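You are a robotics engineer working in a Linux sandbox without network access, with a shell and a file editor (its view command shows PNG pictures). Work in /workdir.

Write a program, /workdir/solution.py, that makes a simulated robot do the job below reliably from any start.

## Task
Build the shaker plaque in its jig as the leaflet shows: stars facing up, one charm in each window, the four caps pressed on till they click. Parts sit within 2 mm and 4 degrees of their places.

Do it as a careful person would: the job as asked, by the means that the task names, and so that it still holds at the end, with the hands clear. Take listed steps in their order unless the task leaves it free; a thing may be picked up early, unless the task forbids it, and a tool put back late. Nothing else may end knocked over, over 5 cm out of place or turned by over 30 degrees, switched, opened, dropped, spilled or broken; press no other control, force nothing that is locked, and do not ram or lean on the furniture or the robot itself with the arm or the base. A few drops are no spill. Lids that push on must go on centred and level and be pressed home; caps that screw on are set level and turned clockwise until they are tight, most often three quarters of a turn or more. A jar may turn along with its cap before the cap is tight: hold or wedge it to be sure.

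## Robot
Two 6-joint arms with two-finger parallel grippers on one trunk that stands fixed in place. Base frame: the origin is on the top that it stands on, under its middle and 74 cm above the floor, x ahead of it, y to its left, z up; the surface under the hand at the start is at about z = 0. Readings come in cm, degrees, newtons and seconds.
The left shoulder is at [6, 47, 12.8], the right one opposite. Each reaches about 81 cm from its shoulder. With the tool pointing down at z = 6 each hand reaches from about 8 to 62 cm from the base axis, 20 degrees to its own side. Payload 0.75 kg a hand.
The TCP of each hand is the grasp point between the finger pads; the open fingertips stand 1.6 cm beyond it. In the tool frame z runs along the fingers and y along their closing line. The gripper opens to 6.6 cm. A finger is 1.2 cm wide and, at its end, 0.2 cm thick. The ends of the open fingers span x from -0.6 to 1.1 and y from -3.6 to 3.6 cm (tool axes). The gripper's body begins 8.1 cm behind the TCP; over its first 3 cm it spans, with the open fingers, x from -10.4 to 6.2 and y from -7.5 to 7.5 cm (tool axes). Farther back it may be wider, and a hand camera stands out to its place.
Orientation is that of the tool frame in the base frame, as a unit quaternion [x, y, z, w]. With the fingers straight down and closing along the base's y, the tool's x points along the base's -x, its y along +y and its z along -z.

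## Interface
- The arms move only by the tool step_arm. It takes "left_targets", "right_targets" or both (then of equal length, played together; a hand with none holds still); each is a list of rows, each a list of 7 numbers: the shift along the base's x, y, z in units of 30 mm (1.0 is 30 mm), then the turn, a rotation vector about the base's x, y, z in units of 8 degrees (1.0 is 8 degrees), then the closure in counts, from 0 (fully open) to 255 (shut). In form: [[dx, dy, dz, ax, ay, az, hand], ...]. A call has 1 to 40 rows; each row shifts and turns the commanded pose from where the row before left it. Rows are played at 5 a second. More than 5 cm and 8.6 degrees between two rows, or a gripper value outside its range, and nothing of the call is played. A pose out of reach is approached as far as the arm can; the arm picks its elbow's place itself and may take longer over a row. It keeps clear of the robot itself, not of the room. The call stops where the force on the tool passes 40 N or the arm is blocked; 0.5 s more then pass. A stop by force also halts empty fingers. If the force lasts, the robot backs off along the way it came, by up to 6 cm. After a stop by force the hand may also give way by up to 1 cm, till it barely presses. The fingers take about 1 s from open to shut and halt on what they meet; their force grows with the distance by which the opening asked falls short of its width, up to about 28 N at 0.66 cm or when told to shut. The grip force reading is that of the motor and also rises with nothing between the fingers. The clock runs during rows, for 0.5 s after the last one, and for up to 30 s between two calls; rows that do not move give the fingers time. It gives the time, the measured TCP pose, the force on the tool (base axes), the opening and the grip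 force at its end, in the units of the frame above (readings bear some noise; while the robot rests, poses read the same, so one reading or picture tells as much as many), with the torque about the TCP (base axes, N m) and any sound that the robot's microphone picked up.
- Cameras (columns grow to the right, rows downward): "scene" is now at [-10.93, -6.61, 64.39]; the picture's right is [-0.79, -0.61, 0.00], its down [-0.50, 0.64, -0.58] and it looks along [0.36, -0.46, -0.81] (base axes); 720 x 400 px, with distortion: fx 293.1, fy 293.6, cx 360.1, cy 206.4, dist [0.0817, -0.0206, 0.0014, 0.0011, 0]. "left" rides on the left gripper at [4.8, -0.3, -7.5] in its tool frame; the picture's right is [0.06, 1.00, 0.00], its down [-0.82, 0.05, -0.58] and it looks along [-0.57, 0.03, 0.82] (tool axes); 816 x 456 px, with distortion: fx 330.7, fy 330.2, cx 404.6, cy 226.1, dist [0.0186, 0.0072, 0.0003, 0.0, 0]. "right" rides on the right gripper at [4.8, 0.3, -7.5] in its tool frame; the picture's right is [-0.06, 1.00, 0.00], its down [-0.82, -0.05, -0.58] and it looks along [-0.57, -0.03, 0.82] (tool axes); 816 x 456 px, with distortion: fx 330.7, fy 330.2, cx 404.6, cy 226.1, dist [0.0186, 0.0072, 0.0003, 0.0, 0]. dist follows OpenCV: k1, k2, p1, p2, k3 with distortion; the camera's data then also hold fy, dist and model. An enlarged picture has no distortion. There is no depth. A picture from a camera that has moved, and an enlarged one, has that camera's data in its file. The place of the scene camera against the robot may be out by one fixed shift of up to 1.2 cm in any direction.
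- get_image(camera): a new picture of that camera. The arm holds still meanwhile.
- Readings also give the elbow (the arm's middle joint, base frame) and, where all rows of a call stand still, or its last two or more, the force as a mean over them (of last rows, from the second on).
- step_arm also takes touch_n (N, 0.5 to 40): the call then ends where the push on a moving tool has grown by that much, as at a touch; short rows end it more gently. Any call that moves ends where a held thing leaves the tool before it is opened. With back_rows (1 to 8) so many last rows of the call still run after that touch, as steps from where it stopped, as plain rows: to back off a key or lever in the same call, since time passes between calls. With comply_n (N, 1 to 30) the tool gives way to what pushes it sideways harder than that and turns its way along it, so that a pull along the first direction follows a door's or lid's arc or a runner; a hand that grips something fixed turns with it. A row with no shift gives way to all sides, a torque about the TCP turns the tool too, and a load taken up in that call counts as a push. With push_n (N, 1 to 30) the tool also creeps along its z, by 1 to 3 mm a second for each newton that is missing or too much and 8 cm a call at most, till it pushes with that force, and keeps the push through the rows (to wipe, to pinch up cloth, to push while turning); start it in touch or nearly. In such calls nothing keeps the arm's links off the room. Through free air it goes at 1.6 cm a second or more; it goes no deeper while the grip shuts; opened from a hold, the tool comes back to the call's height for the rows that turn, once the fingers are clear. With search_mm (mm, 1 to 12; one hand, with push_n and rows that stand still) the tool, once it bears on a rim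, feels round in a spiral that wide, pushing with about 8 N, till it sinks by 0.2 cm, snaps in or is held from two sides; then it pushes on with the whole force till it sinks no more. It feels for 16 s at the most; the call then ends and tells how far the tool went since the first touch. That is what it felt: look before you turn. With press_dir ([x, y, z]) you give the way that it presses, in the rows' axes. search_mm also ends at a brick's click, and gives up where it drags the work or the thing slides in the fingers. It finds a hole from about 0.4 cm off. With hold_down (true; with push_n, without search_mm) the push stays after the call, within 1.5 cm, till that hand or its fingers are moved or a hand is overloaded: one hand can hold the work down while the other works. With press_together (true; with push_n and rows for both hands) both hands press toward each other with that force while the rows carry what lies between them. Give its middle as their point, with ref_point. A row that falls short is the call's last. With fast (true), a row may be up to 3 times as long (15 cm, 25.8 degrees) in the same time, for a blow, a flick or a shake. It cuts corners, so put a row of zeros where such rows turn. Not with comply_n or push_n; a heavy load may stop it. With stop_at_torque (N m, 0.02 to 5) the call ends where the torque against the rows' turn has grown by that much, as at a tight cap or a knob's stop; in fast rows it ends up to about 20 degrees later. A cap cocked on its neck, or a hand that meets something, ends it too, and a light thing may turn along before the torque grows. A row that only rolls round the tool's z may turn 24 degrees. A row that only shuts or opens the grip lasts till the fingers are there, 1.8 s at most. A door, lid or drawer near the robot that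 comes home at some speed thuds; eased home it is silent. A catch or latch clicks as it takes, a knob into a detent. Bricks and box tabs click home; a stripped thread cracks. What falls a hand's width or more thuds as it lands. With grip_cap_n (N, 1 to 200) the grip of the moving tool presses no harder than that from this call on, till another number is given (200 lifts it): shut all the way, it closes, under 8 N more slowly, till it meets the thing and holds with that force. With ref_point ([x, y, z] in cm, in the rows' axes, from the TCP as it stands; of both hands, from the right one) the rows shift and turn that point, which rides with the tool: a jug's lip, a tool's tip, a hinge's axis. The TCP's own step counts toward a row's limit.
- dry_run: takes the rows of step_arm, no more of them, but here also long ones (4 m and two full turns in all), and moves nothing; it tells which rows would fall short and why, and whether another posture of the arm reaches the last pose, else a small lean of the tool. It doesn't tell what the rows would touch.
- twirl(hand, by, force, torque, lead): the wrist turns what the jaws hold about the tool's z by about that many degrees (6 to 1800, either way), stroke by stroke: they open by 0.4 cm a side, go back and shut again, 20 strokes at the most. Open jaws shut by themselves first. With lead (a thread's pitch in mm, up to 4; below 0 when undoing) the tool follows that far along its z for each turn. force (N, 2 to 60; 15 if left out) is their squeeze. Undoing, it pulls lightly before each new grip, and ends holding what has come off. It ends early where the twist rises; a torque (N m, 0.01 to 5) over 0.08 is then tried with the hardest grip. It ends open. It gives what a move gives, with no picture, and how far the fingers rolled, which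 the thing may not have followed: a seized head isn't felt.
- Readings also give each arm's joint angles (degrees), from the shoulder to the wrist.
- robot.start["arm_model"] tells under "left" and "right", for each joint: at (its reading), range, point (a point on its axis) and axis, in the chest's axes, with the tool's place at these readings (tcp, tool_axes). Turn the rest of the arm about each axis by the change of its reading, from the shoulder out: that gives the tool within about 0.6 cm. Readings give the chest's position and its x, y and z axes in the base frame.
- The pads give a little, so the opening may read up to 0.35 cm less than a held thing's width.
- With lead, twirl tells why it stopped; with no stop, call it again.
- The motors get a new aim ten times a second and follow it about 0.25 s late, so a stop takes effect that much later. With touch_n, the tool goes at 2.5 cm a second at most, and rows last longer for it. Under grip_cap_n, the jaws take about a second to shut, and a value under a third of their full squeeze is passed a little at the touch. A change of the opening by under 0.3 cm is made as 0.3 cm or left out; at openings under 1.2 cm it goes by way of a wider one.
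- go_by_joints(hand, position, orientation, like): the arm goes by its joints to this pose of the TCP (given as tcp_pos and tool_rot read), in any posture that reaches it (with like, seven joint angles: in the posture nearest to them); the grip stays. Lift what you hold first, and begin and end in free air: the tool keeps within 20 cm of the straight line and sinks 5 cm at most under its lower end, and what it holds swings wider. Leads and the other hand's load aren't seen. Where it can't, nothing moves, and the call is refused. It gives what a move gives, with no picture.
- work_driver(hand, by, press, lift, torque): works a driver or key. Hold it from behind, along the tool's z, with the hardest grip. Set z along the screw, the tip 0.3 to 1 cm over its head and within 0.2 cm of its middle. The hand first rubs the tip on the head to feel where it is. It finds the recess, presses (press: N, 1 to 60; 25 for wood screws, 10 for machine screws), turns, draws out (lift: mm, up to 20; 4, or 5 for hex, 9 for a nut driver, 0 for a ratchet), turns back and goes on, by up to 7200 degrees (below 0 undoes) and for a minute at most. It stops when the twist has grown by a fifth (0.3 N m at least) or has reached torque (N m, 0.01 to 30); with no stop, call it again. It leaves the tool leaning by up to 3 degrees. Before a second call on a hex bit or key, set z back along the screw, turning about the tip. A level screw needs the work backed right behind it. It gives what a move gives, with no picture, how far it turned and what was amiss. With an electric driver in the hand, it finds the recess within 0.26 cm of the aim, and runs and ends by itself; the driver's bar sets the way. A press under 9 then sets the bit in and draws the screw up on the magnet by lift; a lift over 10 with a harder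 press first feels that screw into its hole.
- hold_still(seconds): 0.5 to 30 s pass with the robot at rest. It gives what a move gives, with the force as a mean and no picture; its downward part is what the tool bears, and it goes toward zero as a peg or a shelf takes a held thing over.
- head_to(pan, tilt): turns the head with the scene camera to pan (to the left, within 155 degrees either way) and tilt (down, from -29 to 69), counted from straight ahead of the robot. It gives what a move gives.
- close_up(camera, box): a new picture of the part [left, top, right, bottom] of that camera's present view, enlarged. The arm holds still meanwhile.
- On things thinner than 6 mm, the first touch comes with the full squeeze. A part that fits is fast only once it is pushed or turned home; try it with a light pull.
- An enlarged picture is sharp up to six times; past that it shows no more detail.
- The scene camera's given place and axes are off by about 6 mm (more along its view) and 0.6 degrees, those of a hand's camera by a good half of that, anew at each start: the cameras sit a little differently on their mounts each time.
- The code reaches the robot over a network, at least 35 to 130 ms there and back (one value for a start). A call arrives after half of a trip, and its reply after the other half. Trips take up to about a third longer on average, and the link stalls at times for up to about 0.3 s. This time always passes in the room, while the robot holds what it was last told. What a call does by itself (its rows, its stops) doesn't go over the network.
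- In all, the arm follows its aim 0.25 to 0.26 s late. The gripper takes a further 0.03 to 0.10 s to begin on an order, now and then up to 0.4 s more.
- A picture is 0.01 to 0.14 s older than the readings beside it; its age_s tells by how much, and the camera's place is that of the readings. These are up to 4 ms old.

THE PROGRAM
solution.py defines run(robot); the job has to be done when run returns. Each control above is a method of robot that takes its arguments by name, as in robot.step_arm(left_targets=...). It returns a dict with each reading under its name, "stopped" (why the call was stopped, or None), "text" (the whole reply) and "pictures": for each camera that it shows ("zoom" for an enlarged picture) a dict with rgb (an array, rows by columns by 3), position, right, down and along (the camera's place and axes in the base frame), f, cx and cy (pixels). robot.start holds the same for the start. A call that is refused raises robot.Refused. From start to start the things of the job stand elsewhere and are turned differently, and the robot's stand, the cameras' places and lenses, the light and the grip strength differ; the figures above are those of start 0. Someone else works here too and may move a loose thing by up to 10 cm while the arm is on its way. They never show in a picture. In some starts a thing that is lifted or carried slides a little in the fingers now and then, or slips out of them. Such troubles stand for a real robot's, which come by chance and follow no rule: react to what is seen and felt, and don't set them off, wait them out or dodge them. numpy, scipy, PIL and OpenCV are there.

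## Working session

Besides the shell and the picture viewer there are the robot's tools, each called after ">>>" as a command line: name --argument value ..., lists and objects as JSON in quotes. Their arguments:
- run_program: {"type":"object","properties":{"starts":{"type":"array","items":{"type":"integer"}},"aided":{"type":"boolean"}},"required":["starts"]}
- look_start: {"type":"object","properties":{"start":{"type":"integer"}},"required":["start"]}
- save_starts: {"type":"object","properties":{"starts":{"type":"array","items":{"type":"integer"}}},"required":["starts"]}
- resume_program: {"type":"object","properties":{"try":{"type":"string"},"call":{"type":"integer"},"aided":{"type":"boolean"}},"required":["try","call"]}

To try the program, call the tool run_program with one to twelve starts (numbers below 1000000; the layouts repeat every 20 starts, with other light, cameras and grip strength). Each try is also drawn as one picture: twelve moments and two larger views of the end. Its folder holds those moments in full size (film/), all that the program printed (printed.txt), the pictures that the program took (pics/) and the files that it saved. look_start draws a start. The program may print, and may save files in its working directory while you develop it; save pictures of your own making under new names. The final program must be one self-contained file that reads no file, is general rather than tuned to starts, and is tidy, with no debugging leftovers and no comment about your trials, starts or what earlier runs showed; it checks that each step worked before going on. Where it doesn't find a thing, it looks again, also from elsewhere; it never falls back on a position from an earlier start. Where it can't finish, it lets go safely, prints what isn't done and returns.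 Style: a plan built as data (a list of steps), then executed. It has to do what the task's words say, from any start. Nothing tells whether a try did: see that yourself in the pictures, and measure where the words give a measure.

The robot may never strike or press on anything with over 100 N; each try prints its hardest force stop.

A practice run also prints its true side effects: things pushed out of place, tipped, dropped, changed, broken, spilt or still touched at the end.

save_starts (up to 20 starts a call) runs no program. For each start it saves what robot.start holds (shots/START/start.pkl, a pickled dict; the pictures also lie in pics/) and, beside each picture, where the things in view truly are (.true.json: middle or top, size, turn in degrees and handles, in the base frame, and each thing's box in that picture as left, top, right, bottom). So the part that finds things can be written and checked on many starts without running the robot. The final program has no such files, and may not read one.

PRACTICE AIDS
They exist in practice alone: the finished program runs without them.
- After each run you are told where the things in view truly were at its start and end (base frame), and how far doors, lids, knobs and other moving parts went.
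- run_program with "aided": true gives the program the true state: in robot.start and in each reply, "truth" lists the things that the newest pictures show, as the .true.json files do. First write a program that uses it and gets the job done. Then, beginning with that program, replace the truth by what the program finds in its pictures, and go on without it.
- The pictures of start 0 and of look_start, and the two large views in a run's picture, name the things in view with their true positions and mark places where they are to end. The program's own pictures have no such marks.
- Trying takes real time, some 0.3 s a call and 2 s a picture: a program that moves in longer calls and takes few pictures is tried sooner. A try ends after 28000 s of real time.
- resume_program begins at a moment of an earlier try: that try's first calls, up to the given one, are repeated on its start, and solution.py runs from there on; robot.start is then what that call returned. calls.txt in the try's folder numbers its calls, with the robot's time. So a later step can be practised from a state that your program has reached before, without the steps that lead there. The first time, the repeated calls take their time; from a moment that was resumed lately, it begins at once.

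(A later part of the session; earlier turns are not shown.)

View /workdir/work/v.png

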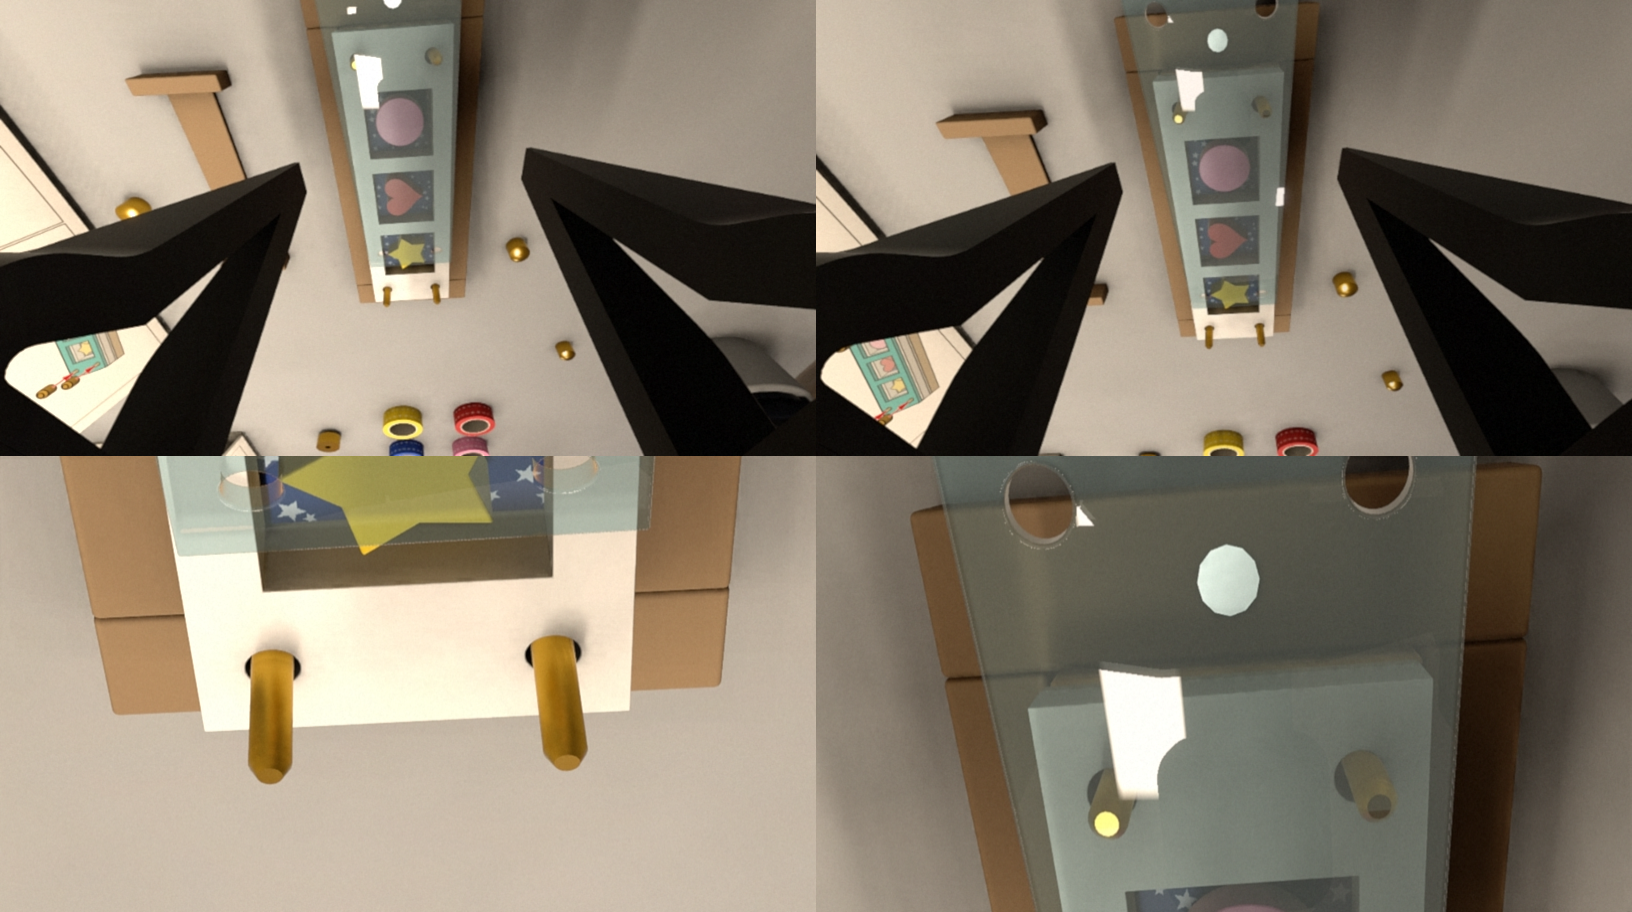

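```bash
cd /workdir && for r in runs/02[0-9]_start*; do [ -f $r/notes.txt ] && grep -B2 " tint " $r/notes.txt | grep -E "measure clear|tint|laid" | tr '\n' ' ' | sed "s/  */ /g; s/measure clear pane//g" | cut -c1-210 | sed "s|^|${r#runs/} |"; echo; done | grep .
```

```text
022_start1004 57 98s laid [ 0. 0.02 0.01 -0.18 0.07 0.06] 57 98s tint -0.120812416 99 170s laid [ 0.01 0.02 -0.05 0.15 0. 0.09] 99 170s tint 0.007777214 272 442s  0.43 [0.87] 2 [ 29.52 -23.76 3.01] 89.92 0.02 272 442s laid [
022_start1006 56 103s laid [ 0.05 0.11 0.01 -0.09 0.07 -0.13] 56 103s tint -0.1515404 95 166s laid [ 0.05 0.08 -0.04 0.11 0.12 0.03] 95 166s tint 0.0077297688 230 369s  0.49 [0.84] 2 [ 27.71 -23.94 3.12] -90.13 0.23 230 369s
022_start1007 56 92s laid [ 0.1 0.05 -0.02 -0.26 0.13 0.23] 56 92s tint -0.15249372 94 152s laid [ 0.08 0.06 -0.03 0.16 0.09 -0.23] 94 152s tint 0.0047204494 225 344s  0.47 [0.84] 2 [ 29.1 -25.17 3.1 ] 89.95 0.11 225 344s la
022_start1012 61 108s laid [ 0.06 0. 0.05 -0.15 0.18 -0.1 ] 61 108s tint -0.16983974 98 163s laid [-0.03 0.07 -0.08 -0.03 0.14 0.37] 98 163s tint 0.008569956 262 424s  0.49 [0.87] 2 [ 32.49 -23.97 3.08] 90.50 0.12 262 424s l
022_start1018 56 94s laid [ 0.07 0.11 -0.01 -0.05 0.04 -0.32] 56 94s tint -0.18658924 95 161s laid [ 0.05 0.05 -0.04 0.08 0.15 0.16] 95 161s tint 0.0064907074 232 391s  0.49 [0.84] 2 [ 27.16 -22.49 2.99] -93.01 0.08 232 391s
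022_start25 55 91s laid [ 0.11 0.11 -0.04 -0.06 -0.06 -0.15] 55 91s tint -0.14651656 92 148s laid [ 0.01 0.06 -0.05 0.14 0.06 -0.13] 92 148s tint 0.0073292255 275 446s  0.47 [0.88] 2 [ 28.3 -22.9 2.99] 89.95 0.06 275 446s 
023_start41 56 94s laid [ 0.12 0.05 -0.03 -0.18 0.15 -0.31] 56 94s tint -0.17717409 95 153s laid [-0.03 0.01 -0.05 0.11 0.09 -0.33] 95 153s tint 0.008143187 259 394s  0.49 [0.87] 2 [ 28.81 -22.97 2.98] 89.82 0.02 259 394s 
023_start42 55 95s laid [ 0.04 0.02 -0. -0.07 0.19 -0. ] 55 95s tint -0.18350363 91 151s laid [-0. 0.06 -0.08 0.05 0.07 0.24] 91 151s tint 0.0083453655 
023_start44 54 88s laid [ 0.07 0.11 -0.01 -0.15 -0.02 -0.13] 54 88s tint -0.1491003 93 153s laid [ 0.06 0.06 -0.06 0.18 0.12 0.18] 93 153s tint 0.007958889 242 378s  0.47 [0.86] 1 [ 29.32 -23.38 3.24] 89.87 0.08 242 378s l
023_start47 59 101s laid [ 0.08 0.12 0.01 -0.09 0.01 -0.08] 59 101s tint -0.17634034 122 202s laid [ 0.1 0.04 -0.05 0.07 0.09 0.14] 122 202s tint 0.006364107 341 534s  0.43 [0.86] 85 [ 29.08 -22.65 3.08] -90.00 0.80 341 53
023_start48 57 103s laid [ 0.12 0.07 -0.02 -0.1 -0.1 -0.14] 57 103s tint -0.19205904 93 157s laid [ 0.02 0.04 -0.06 0.08 0.07 0.11] 93 157s tint 0.008607626 254 413s  0.48 [0.85] 2 [ 32.61 -22.48 3. ] 89.97 0.13 254 413s l
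023_start49 59 105s laid [ 0.05 -0.01 -0.02 -0.01 -0.02 0.03] 59 105s tint -0.14661717 96 163s laid [ 0.08 0.12 -0.05 0.06 0.16 0.04] 96 163s tint 0.008923769 243 392s  0.48 [0.82] 7 [ 26.89 -23.13 3.02] 89.95 1.29 243 392
023_start50 55 94s laid [ 0.12 0.08 -0.03 -0.03 -0.01 -0.22] 55 94s tint -0.18480992 90 146s laid [ 0.03 0.05 -0.03 0.02 0.07 -0.01] 90 146s tint 0.009633303 238 368s  0.48 [0.86] 17 [ 28.67 -22.78 2.98] -89.75 0.35 238 36
023_start51 56 94s laid [ 0.01 0.11 0.03 -0.15 -0.01 0.16] 56 94s tint -0.14843655 93 150s laid [ 0.02 0.09 -0.05 0.12 0.14 -0.07] 93 150s tint 0.012804747 253 383s  0.48 [0.84] 2 [ 28.38 -23.87 3.02] 89.97 0.06 253 383s l
023_start53 56 93s laid [ 0.09 0.14 -0.02 -0.21 0.19 -0.13] 56 93s tint -0.17031908 92 147s laid [ 0.12 0.04 -0.03 0.15 0.11 0.04] 92 147s tint 0.007983446 275 428s  0.49 [0.83] 2 [ 28.09 -21.44 3.08] 89.93 0.20 275 428s l
023_start55 55 90s laid [ 0.01 0.12 0.03 -0.07 -0.05 0.09] 55 90s tint -0.16005003 93 148s laid [ 0.02 0.08 -0.05 0.09 0.14 -0.06] 93 148s tint 0.0056738853 227 331s  0.47 [0.85] 2 [ 29.28 -23.61 3.06] -90.22 0.08 227 331s
023_start56 55 92s laid [ 0.1 0.12 -0.01 -0.03 0.06 -0.15] 55 92s tint -0.174299 93 154s laid [ 0.05 0.09 -0.04 0.13 0.09 -0.06] 93 154s tint 0.008990288 239 388s  0.48 [0.86] 2 [ 27.82 -23.39 3.06] -90.12 0.17 239 388s la
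023_start59 55 92s laid [ 0.04 0.02 -0.03 -0.13 0.22 -0.43] 55 92s tint -0.16821074 94 152s laid [ 0.03 0.03 -0.04 0.07 0.09 -0.12] 94 152s tint 0.0059309006 259 426s  0.47 [0.86] 1 [ 27.44 -22.99 3. ] 90.11 0.02 259 426s 
024_start1004 232 350s  0.44 [0.86] 15 [ 29.54 -23.83 3.14] -90.05 1.24 232 350s laid [ 0.03 -0.01 -0.18 -1.35 -0.21 -0.23] 0.02 232 350s tint -0.044876575 
024_start1009 253 407s  0.47 [0.84] 2 [ 28.85 -23.49 3.05] -90.01 0.06 253 407s laid [ 0.1 -0.02 -0.24 -0.15 0. -0.06] -0.24 253 407s tint -0.048284292 
024_start1018 254 424s  0.50 [0.85] 2 [ 27.16 -22.48 2.98] -93.40 0.03 254 424s laid [-0.05 -0.04 -0.32 -0.05 -0. -0.48] -0.31 254 424s tint -0.049985647 
024_start42 235 368s  0.49 [0.86] 2 [ 28.35 -23.9 3.05] 89.81 0.17 235 368s laid [ 0.04 0.05 -0.25 -0.25 -0.01 -0.11] -0.22 235 368s tint -0.050629616 
024_start56 259 434s  0.48 [0.82] 2 [ 27.77 -23.35 3.11] -89.99 0.16 259 434s laid [ 0.07 0.05 -0.18 0.11 0.01 0. ] -0.17 259 434s tint -0.052969217 
024_start60 244 385s  0.50 [0.77] 2 [ 27.29 -22.64 3.23] 90.12 0.20 244 385s laid [ 0. 0.06 -0.07 0.13 0.09 0.08] -0.05 244 385s tint -0.05118251 
024_start61 271 433s  0.49 [0.87] 2 [ 27.04 -23.42 3.01] 89.79 0.11 271 433s laid [-0. 0.05 -0.25 0.01 -0.02 -0.2 ] -0.27 271 433s tint -0.054228783 
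024_start63 322 491s  0.49 [0.85] 2 [ 28.34 -23.5 3.02] -90.15 0.08 322 491s laid [ 0.05 -0.03 -0.3 -0.17 0. -0.12] -0.26 322 491s tint -0.05171752 
024_start65 284 418s  0.46 [0.84] 2 [ 28.75 -23.43 3.03] -90.33 0.07 284 418s laid [ 0.02 0.01 -0.28 -0.17 0.01 -0.21] -0.26 284 418s tint -0.047824383 
024_start66 243 376s  0.51 [0.88] 2 [ 28.57 -24.16 3.04] 89.91 0.10 243 376s laid [ 0.07 0.04 -0.26 -0.05 0.07 -0.12] -0.24 243 376s tint -0.052066803 
027_start1030 423 665s  0.38 [0.82] 104 [ 27.98 -22.74 3.11] -90.14 0.76 423 665s laid [ 0.07 -0.03 -0.19 -0.42 -0.6 0. ] -0.12 423 665s tint -0.052539825 
027_start1031 303 480s  0.44 [0.87] 81 [ 27.91 -22.06 3.04] 89.89 0.41 303 480s laid [-0.03 0.01 -0.29 -0.44 0.15 -0.16] -0.20 303 480s tint -0.05259943 
027_start1032 486 792s  0.49 [0.85] 2 [ 33.76 -22.67 3.12] 89.72 0.20 486 792s laid [ 0.04 -0.07 -0.19 -0.41 0.06 -0.07] -0.15 486 792s tint -0.050620317 
027_start1033 298 449s  0.47 [0.85] 11 [ 28.43 -22.96 3.19] 89.62 1.60 298 449s laid [ 0.03 0.03 -0.13 -1.59 -0.58 -0.37] 0.12 298 449s tint -0.05140543 
027_start1035 359 558s  0.37 [0.91] 46 [ 28.15 -23.64 3.17] -89.89 1.21 359 558s laid [-0.04 -0.08 -0.15 -1.4 -0.23 0.13] 0.05 359 558s tint -0.049592257 
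027_start1036 345 500s  0.47 [0.87] 2 [ 29.32 -22.88 3.04] -89.93 0.22 345 500s laid [ 0.06 0.07 -0.24 -0.13 -0. 0.03] -0.23 345 500s tint -0.05045581 
027_start1037 436 686s  0.43 [0.87] 52 [ 34.64 -24.28 3.11] 89.87 1.05 436 686s laid [-0.02 0.01 -0.23 -1.18 -0.19 -0.08] -0.04 436 686s tint -0.053804636 
029_start1045 564 860s  0.50 [0.86] 2 [ 28.82 -23.9 3.07] 89.89 0.12 564 860s laid [ 0.05 0.03 -0.22 -0.12 -0.02 -0.14] -0.21 564 860s tint -0.051930666 
029_start1051 357 540s  0.54 [0.93] 56 [ 28.27 -22.95 2.97] -89.73 0.37 357 540s laid [ 0.03 0.05 -0.34 -0.32 -0.25 0.31] -0.28 357 540s tint -0.110813856 
029_start1054 394 568s  0.49 [0.85] 2 [ 28.22 -22.81 3.02] -90.26 0.25 394 568s laid [-0.03 0.08 -0.26 -0.12 0.01 -0.31] -0.24 394 568s tint -0.05431032 
```

```bash
cd /workdir && cat src/2_vision.py
```

```text
# ---------------------------------------------------------------- pictures

def camera_pose(picture):
    axes = np.stack([picture["right"], picture["down"], picture["along"]], 1)
    return pose(squared_up(axes), picture["position"])


class View:
    """A picture with its lens and the pose of its camera."""

    def __init__(self, picture, camera):
        self.pose = camera
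        self.image = cv2.GaussianBlur(np.asarray(picture["rgb"], np.float32), (0, 0), 0.6)
        self.size = np.array(self.image.shape[1::-1])
        self.focal = np.array([picture["f"], picture.get("fy", picture["f"])])
        self.centre = np.array([picture["cx"], picture["cy"]])
        self.distortion = np.array(picture.get("dist", np.zeros(5)), float)
        self.clear = np.ones(self.image.shape[:2], np.uint8)

    @property
    def eye(self):
        return self.pose[:3, 3]

    def pixels(self, points):
        local = apply(inverse(self.pose), points)
        depth = np.maximum(local[..., 2], 0.3)
        x, y = local[..., 0] / depth, local[..., 1] / depth
        k1, k2, p1, p2, k3 = self.distortion
        r2 = np.minimum(x * x + y * y, 2.5)
        gain = 1 + r2 * (k1 + r2 * (k2 + r2 * k3))
        bent = [x * gain + 2 * p1 * x * y + p2 * (r2 + 2 * x * x),
                y * gain + 2 * p2 * x * y + p1 * (r2 + 2 * y * y)]
        return np.stack(bent, -1) * self.focal + self.centre

    def shows(self, pixels, margin=3):
        inside = ((pixels >= margin) & (pixels < self.size - 1 - margin)).all(-1)
        index = np.round(pixels[inside]).astype(int)
        inside[inside] = self.clear[index[:, 1], index[:, 0]] > 0
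        return inside

    def cover(self, points, margin=0.0):
        """Leaves out the part of the picture that the convex hull of these points takes up."""
        pixels = np.clip(self.pixels(points), -5000, 5000)
        hull = cv2.convexHull(np.round(pixels).astype(np.int32))
        cv2.fillConvexPoly(self.clear, hull, 0)
        width = round(2 * margin * self.focal[0] / np.linalg.norm(points[0] - self.eye))
        cv2.polylines(self.clear, [hull], True, 0, max(width, 1))

    def box(self, points, widest=6.0):
        """The part of the picture to enlarge so as to see these points."""
        pixels = self.pixels(points)
        low, high = np.maximum(pixels.min(0), 0), np.minimum(pixels.max(0), self.size)
        half = self.size * np.clip(((high - low) / self.size).max(), 1 / widest, 1) / 2
        middle = np.clip((low + high) / 2, half, self.size - half)
        return [int(v) for v in np.r_[middle - half, middle + half]]

    def light(self, points):
        """The log brightness at these points."""
        column, row = np.clip(np.round(self.pixels(points)), 0, self.size - 1).astype(int).T
        return np.log(self.image[row, column, 1] + 8)

    def white(self):
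        """The log colour of the grey table."""
        logs = np.log(self.image[::4, ::4][self.clear[::4, ::4] > 0] + 8)
        logs = logs[logs[:, 1] > np.percentile(logs[:, 1], 25)]
        tints = logs - logs[:, 1:2]
        grey = np.zeros(3)
        for limit in (0.25, 0.12, 0.06):
            near = np.linalg.norm(tints - grey, axis=1) < limit
            if near.sum() > 20:
                grey = np.median(tints[near], axis=0)
        return grey + np.median(logs[near, 1] if near.any() else logs[:, 1])


# ---------------------------------------------------------------- fitting shapes to edges

NO_EDGE = 1e3


def find_edges(view, pixels, normals, changes, reach):
    """For each sample, how far along its normal the three strongest fitting edges lie."""
    steps = np.arange(-reach - 4, reach + 4.01, 0.5)
    tangents = normals[:, ::-1] * (1, -1)
    profile = 0
    for side in (-1.5, -0.5, 0.5, 1.5):
        at = ((pixels + side * tangents)[:, None] + steps[:, None] * normals[:, None]).astype(np.float32)
        profile += cv2.remap(view.image, at[..., 0], at[..., 1], cv2.INTER_LINEAR,
                             borderMode=cv2.BORDER_REPLICATE) / 4
    slope = np.linalg.norm(profile[:, 9:-5] - profile[:, 5:-9], axis=2) / 2
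    tint = np.einsum("nsc,nc->ns", np.log(profile + 8), changes)
    expected = np.maximum(tint[:, 11:-5] - tint[:, 5:-11], tint[:, 16:] - tint[:, :-16] - 0.05)
    fitting = (expected > 0.012) | ~changes.any(1)[:, None]
    before, here, after = slope[:, :-2], slope[:, 1:-1], slope[:, 2:]
    peaks = np.where((here > before) & (here >= after) & (here > 1.8) & fitting, here, 0)
    peaks[peaks < 0.25 * peaks.max(1, keepdims=True)] = 0
    offsets = steps[8:-8] + 0.25 * (before - after) / np.minimum(before - 2 * here + after, -1e-6)
    best = np.argsort(-peaks, axis=1)[:, :3]
    return np.where(np.take_along_axis(peaks, best, 1) > 0, np.take_along_axis(offsets, best, 1), NO_EDGE)


@dataclass
class Match:
    """One body's edge samples in one view, and the edges found near them."""
    view: View
    body: int
    points: np.ndarray
    pixels: np.ndarray
    normals: np.ndarray
    offsets: np.ndarray
    reach: float
    scale: float    # pixels per cm


def match_edges(view, body, edges_of, T, reach):
    edges = edges_of(apply(inverse(T), view.eye))
    pixels = view.pixels(apply(T, edges[:, :3]))
    shown = view.shows(pixels)
    edges, pixels = edges[shown], pixels[shown]
    if len(edges) == 0:
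        return None
    along, inward = (view.pixels(apply(T, edges[:, :3] + 0.01 * edges[:, i:i + 3])) - pixels for i in (3, 6))
    normals = unit(along[:, ::-1] * (1, -1))
    normals *= np.where((normals * inward).sum(1) < 0, -1, 1)[:, None]
    scale = view.focal[0] / np.median(apply(inverse(view.pose) @ T, edges[:, :3])[:, 2])
    reach = float(np.clip(reach * scale, 2, 60))
    offsets = find_edges(view, pixels, normals, edges[:, 9:], reach)
    return Match(view, body, edges[:, :3], pixels, normals, offsets, reach, scale)


@dataclass
class Fit:
    values: np.ndarray
    poses: list
    agreement: np.ndarray   # for each body, the share of its samples that lie on an edge
    information: np.ndarray


def fit_edges(views, shapes, place, spread, reaches, start=None):
    """Finds the values, zero on average with this spread, at which place() puts the shapes on edges."""
    prior = np.diag(1 / np.square(spread))
    values = np.zeros(len(spread)) if start is None else np.array(start, float)
    for reach in reaches:
        matches = [match_edges(view, body, shape, T, reach)
                   for body, (shape, T) in enumerate(zip(shapes, place(values))) for view in views]
        matches = [m for m in matches if m]
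        if not matches:
            return Fit(values, place(values), np.zeros(len(shapes)), prior)

        def drift(trial):
            poses = place(trial)
            return np.concatenate([((m.view.pixels(apply(poses[m.body], m.points)) - m.pixels)
                                    * m.normals).sum(1) for m in matches])

        def each(field):
            return np.concatenate([np.full(len(m.points), getattr(m, field)) for m in matches])

        slopes = np.stack([drift(values + step) / 1e-3 for step in np.eye(len(values)) * 1e-3], 1)
        offsets = np.vstack([m.offsets for m in matches])
        change = np.zeros(len(values))
        for share in np.geomspace(0.6, 0.2, 6):
            misses = (slopes @ change)[:, None] - offsets
            miss = np.take_along_axis(misses, np.abs(misses).argmin(1)[:, None], 1)[:, 0]
            width = np.maximum(share * each("reach"), 0.6)
            weight = 1 / (1 + (miss / width) ** 2) ** 2 / (3 * width) ** 2
            information = (slopes.T * weight) @ slopes + prior
            change -= np.linalg.solve(information, slopes.T @ (weight * miss) + prior @ (values + change))
        values = values + change
    on_edge = np.abs(miss) < np.maximum(1.0, 0.025 * each("scale"))
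    counts = [each("body") == body for body in range(len(shapes))]
    agreement = np.array([on_edge[c].sum() / max(c.sum(), 25) for c in counts])
    return Fit(values, place(values), agreement, information)


def fit_pose(views, shape, guess, spread, reaches, starts=(None,)):
    """The best fit of one shape near a guessed pose; spread and starts are in the shape's axes."""
    fits = [fit_edges(views, [shape], lambda v: [guess @ twist(v)], spread, reaches, start) for start in starts]
    return max(fits, key=lambda fit: fit.agreement[0])


def shows_bore(view, face):
    """Whether a cap's face has the sharp, dark hole of its open end."""
    def step(centre):
        inner, outer = (apply(face, raised(circle(BORE_RADIUS + d, centre), 0)) for d in (-0.025, 0.025))
        return np.median(view.light(outer) - view.light(inner))

    return max(map(step, [(0, 0), *circle(0.03, count=8)])) > 0.33


# ---------------------------------------------------------------- finding parts by colour

def ramp(values, low, high):
    return np.clip((values - low) / (high - low), 0, 1)


class Chart:
    """Views redrawn from above on a level plane, as log colours against the table's."""

    def __init__(self, views, low, high, z, scale):
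        self.low, self.z, self.scale, self.eye = np.array(low, float), z, scale, views[0].eye
        xs, ys = (np.arange(a, b, 1 / scale) for a, b in zip(low, high))
        grid = np.stack([*np.meshgrid(xs, ys), np.full((len(ys), len(xs)), z)], -1)
        logs = np.zeros(grid.shape, np.float32)
        self.seen = np.zeros(grid.shape[:2], bool)
        for view in views:
            pixels = view.pixels(grid).astype(np.float32)
            shown = view.shows(pixels, 1)
            colours = np.log(cv2.remap(view.image, pixels[..., 0], pixels[..., 1], cv2.INTER_LINEAR) + 8)
            shared, fresh = shown & self.seen, shown & ~self.seen
            white = np.median((colours - logs)[shared], axis=0) if shared.sum() > 200 else view.white()
            logs[fresh] = (colours - white)[fresh]
            self.seen |= fresh
        self.light = logs[..., 1]
        self.red, self.blue = logs[..., 0] - self.light, logs[..., 2] - self.light
        self.vividness = np.hypot(self.red, self.blue)

    def disc(self, radius):
        return cv2.getStructuringElement(cv2.MORPH_ELLIPSE, (2 * round(radius * self.scale) + 1,) * 2)

    def clutter(self):
        """A mask of all that is not bare table, which is the largest stretch of smooth grey."""
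        light = cv2.GaussianBlur(self.light, (0, 0), 0.15 * self.scale)
        steps = cv2.morphologyEx(light, cv2.MORPH_GRADIENT, self.disc(0.4))
        plain = (steps < 0.07) & (self.vividness < 0.12) & self.seen
        labels = cv2.connectedComponents(plain.astype(np.uint8), connectivity=4)[1]
        return labels != 1 + np.bincount(labels.ravel(), minlength=2)[1:].argmax()

    def cells(self, points):
        return (np.asarray(points)[..., :2] - self.low) * self.scale

    def values(self, grid, points):
        """The values of a grid of cells at these points."""
        column, row = np.clip(np.round(self.cells(points)).astype(int), 0, np.array(grid.shape[::-1]) - 1).T
        return grid[row, column]

    def fill(self, outline):
        """A mask of the cells within an outline."""
        mask = np.zeros(self.seen.shape, np.uint8)
        cv2.fillPoly(mask, [np.round(self.cells(outline) * 16).astype(np.int32)], 1, shift=4)
        return mask > 0

    def shadow(self, part, place, margin):
        """A mask of the cells in which a part shows, with a margin round it."""
        rays = apply(place, part.corners()) - self.eye
        landed = self.eye + rays * ((self.z - self.eye[2]) / rays[:, 2:])
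        mask = self.fill(cv2.convexHull(landed[:, :2].astype(np.float32))[:, 0])
        return cv2.dilate(mask.astype(np.uint8), self.disc(margin)) > 0

    def likeness(self, part):
        """How much each cell has the colour of a part, from 0 to 1."""
        if part is SPACER:
            return ramp(self.light, -0.2, 0.6) * ramp(self.vividness, 0.2, 0.1)
        if part is PANE:
            return ramp(0.4 * self.blue - self.red, -0.03, 0.11) * ramp(self.vividness, 0.35, 0.2)
        off = np.abs(wrap(np.degrees(np.arctan2(self.blue, self.red)) - part.hue))
        faint, vivid = (0.25, 0.45) if part in (STAR, FRONT) else (0.12, 0.26)
        spread = {BOARD: 25, FRONT: 20, HEART: 12, DISC: 13, STAR: 10, CAP: 11, JIG: 14}[part]
        return ramp(off, 1.6 * spread, 0.8 * spread) * ramp(self.vividness, faint, vivid)

    def coverage(self, part, place, ignore):
        """How much of a part's silhouette has its colour."""
        cells = self.shadow(part, place, 0) & self.seen
        return (self.likeness(part) * ~ignore)[cells].sum() / max(cells.sum(), (part.radius * self.scale) ** 2)

    def stencil(self, part, yaw, slant):
        """Weights that sum to 1 over a part's silhouette and to -1 over a border round it."""
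        border = 0.8 if part.is_layer else 0.45
        half = int((part.radius + border + np.linalg.norm(slant)) * self.scale) + 1
        mask = np.zeros((2 * half + 1,) * 2, np.uint8)

        def draw(outline, offset, value):
            corners = (outline @ flat(0, 0, 0, yaw)[:2, :2].T + offset) * self.scale + half
            cv2.fillPoly(mask, [np.round(corners * 16).astype(np.int32)], value, shift=4)

        for share in np.linspace(0.2 if part.profile else 0, 1, 6):
            draw(part.outline * (1 - 0.45 / (part.radius * self.scale)), slant * share, 1)
        for opening in part.openings:
            draw(opening, 0, 0)
        around = cv2.dilate(mask, self.disc(border)) - mask
        return (mask / mask.sum() - around / around.sum()).astype(np.float32)

    def find(self, part, yaws=None, count=1, ignore=None):
        """The best (score, pose) matches of a part whose top lies in the chart's plane."""
        likeness = self.likeness(part).astype(np.float32)
        seen = self.seen if ignore is None else self.seen & ~ignore
        likeness[~seen] = 0
        if yaws is None:
            yaws = np.arange(0, max(part.symmetry, 1), 3 if part.is_layer else 8)
        middle = self.low + np.array(self.seen.shape[::-1]) / (2 * self.scale)
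        slant = (self.eye[:2] - middle) * part.height / (self.eye[2] - self.z + part.height)
        scores = np.array([cv2.filter2D(likeness, -1, self.stencil(part, yaw, slant),
                                        borderType=cv2.BORDER_CONSTANT) for yaw in yaws])
        best, found = scores.max(0), []
        for _ in range(count):
            row, column = np.unravel_index(best.argmax(), best.shape)
            x, y = self.low + np.array([column, row]) / self.scale
            yaw = yaws[scores[:, row, column].argmax()]
            found.append((float(best[row, column]), flat(x, y, self.z - part.height, yaw)))
            cv2.circle(best, (int(column), int(row)), int(1.5 * min(part.radius, 2) * self.scale), -1, -1)
        return found


# ---------------------------------------------------------------- the head camera's survey

TABLE = ((-4, -66), (66, 18))
TILES = [raised(rectangle(32, 38) + (x, y), 0) for x in (12, 41) for y in (-39, -4)]
HEAD_AIM = {"pan": -27, "tilt": 60}
LEAFLET_SLOPE = 1.7


def head_views(robot):
    robot.head_to(**HEAD_AIM)
    picture = robot.get_image(camera="scene")["pictures"]["scene"]
    wide = View(picture, camera_pose(picture))
    pictures = [robot.close_up(camera="scene", box=wide.box(tile))["pictures"]["zoom"] for tile in TILES]
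    return [View(picture, camera_pose(picture)) for picture in pictures]


def usual_height(part):
    """The height of a part's underside where it waits to be built in."""
    return REST_TOP if part in LAYERS else 0.0


def table_chart(views, part):
    return Chart(views, *TABLE, usual_height(part) + part.height, 4 if part.is_layer else 8)


class Room:
    """Where the jig is, where the table is bare, and where big things such as the leaflets stand."""

    def __init__(self, views):
        self.chart = chart = Chart(views, *TABLE, 0, 4)
        found = {part: table_chart(views, part).find(part)[0] for part in (JIG, BOARD, SPACER, FRONT)}
        score, jig = found[JIG]
        if score < 0.4:
            raise Setback("the jig is not in view")
        self.jig = flat(*jig[:3, 3], wrap(yaw_of(jig) + 90, 180) - 90)
        clutter = chart.clutter()
        self.free = cv2.distanceTransform((~clutter).astype(np.uint8), cv2.DIST_L2, 5) / chart.scale
        for part, (_, place) in found.items():
            clutter &= ~chart.shadow(part, place, 1.5)
        big = cv2.morphologyEx(clutter.astype(np.uint8), cv2.MORPH_OPEN, chart.disc(6))
        inside, outside = (cv2.distanceTransform(mask, cv2.DIST_L2, 5) for mask in (big, 1 - big))
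        self.depth = (inside - outside) / chart.scale

    def big_things(self, chart):
        """A mask of their cells in another chart of the whole table."""
        return cv2.resize(self.depth, chart.seen.shape[::-1]) > 0.5

    def intrusion(self, points):
        """How far these points come into the space kept for the big things, which slope like leaflets."""
        return max((self.chart.values(self.depth, points) + 1.5 - points[:, 2] / LEAFLET_SLOPE).max(), 0)

    def spare_place(self):
        """The barest spot of the table beside the jig."""
        spots = np.array([apply(self.jig, (x, y, 0)) for x in np.arange(-20, 3.0) for y in np.arange(-13, 6.0)])
        return spots[self.chart.values(self.free, spots).argmax()]
```

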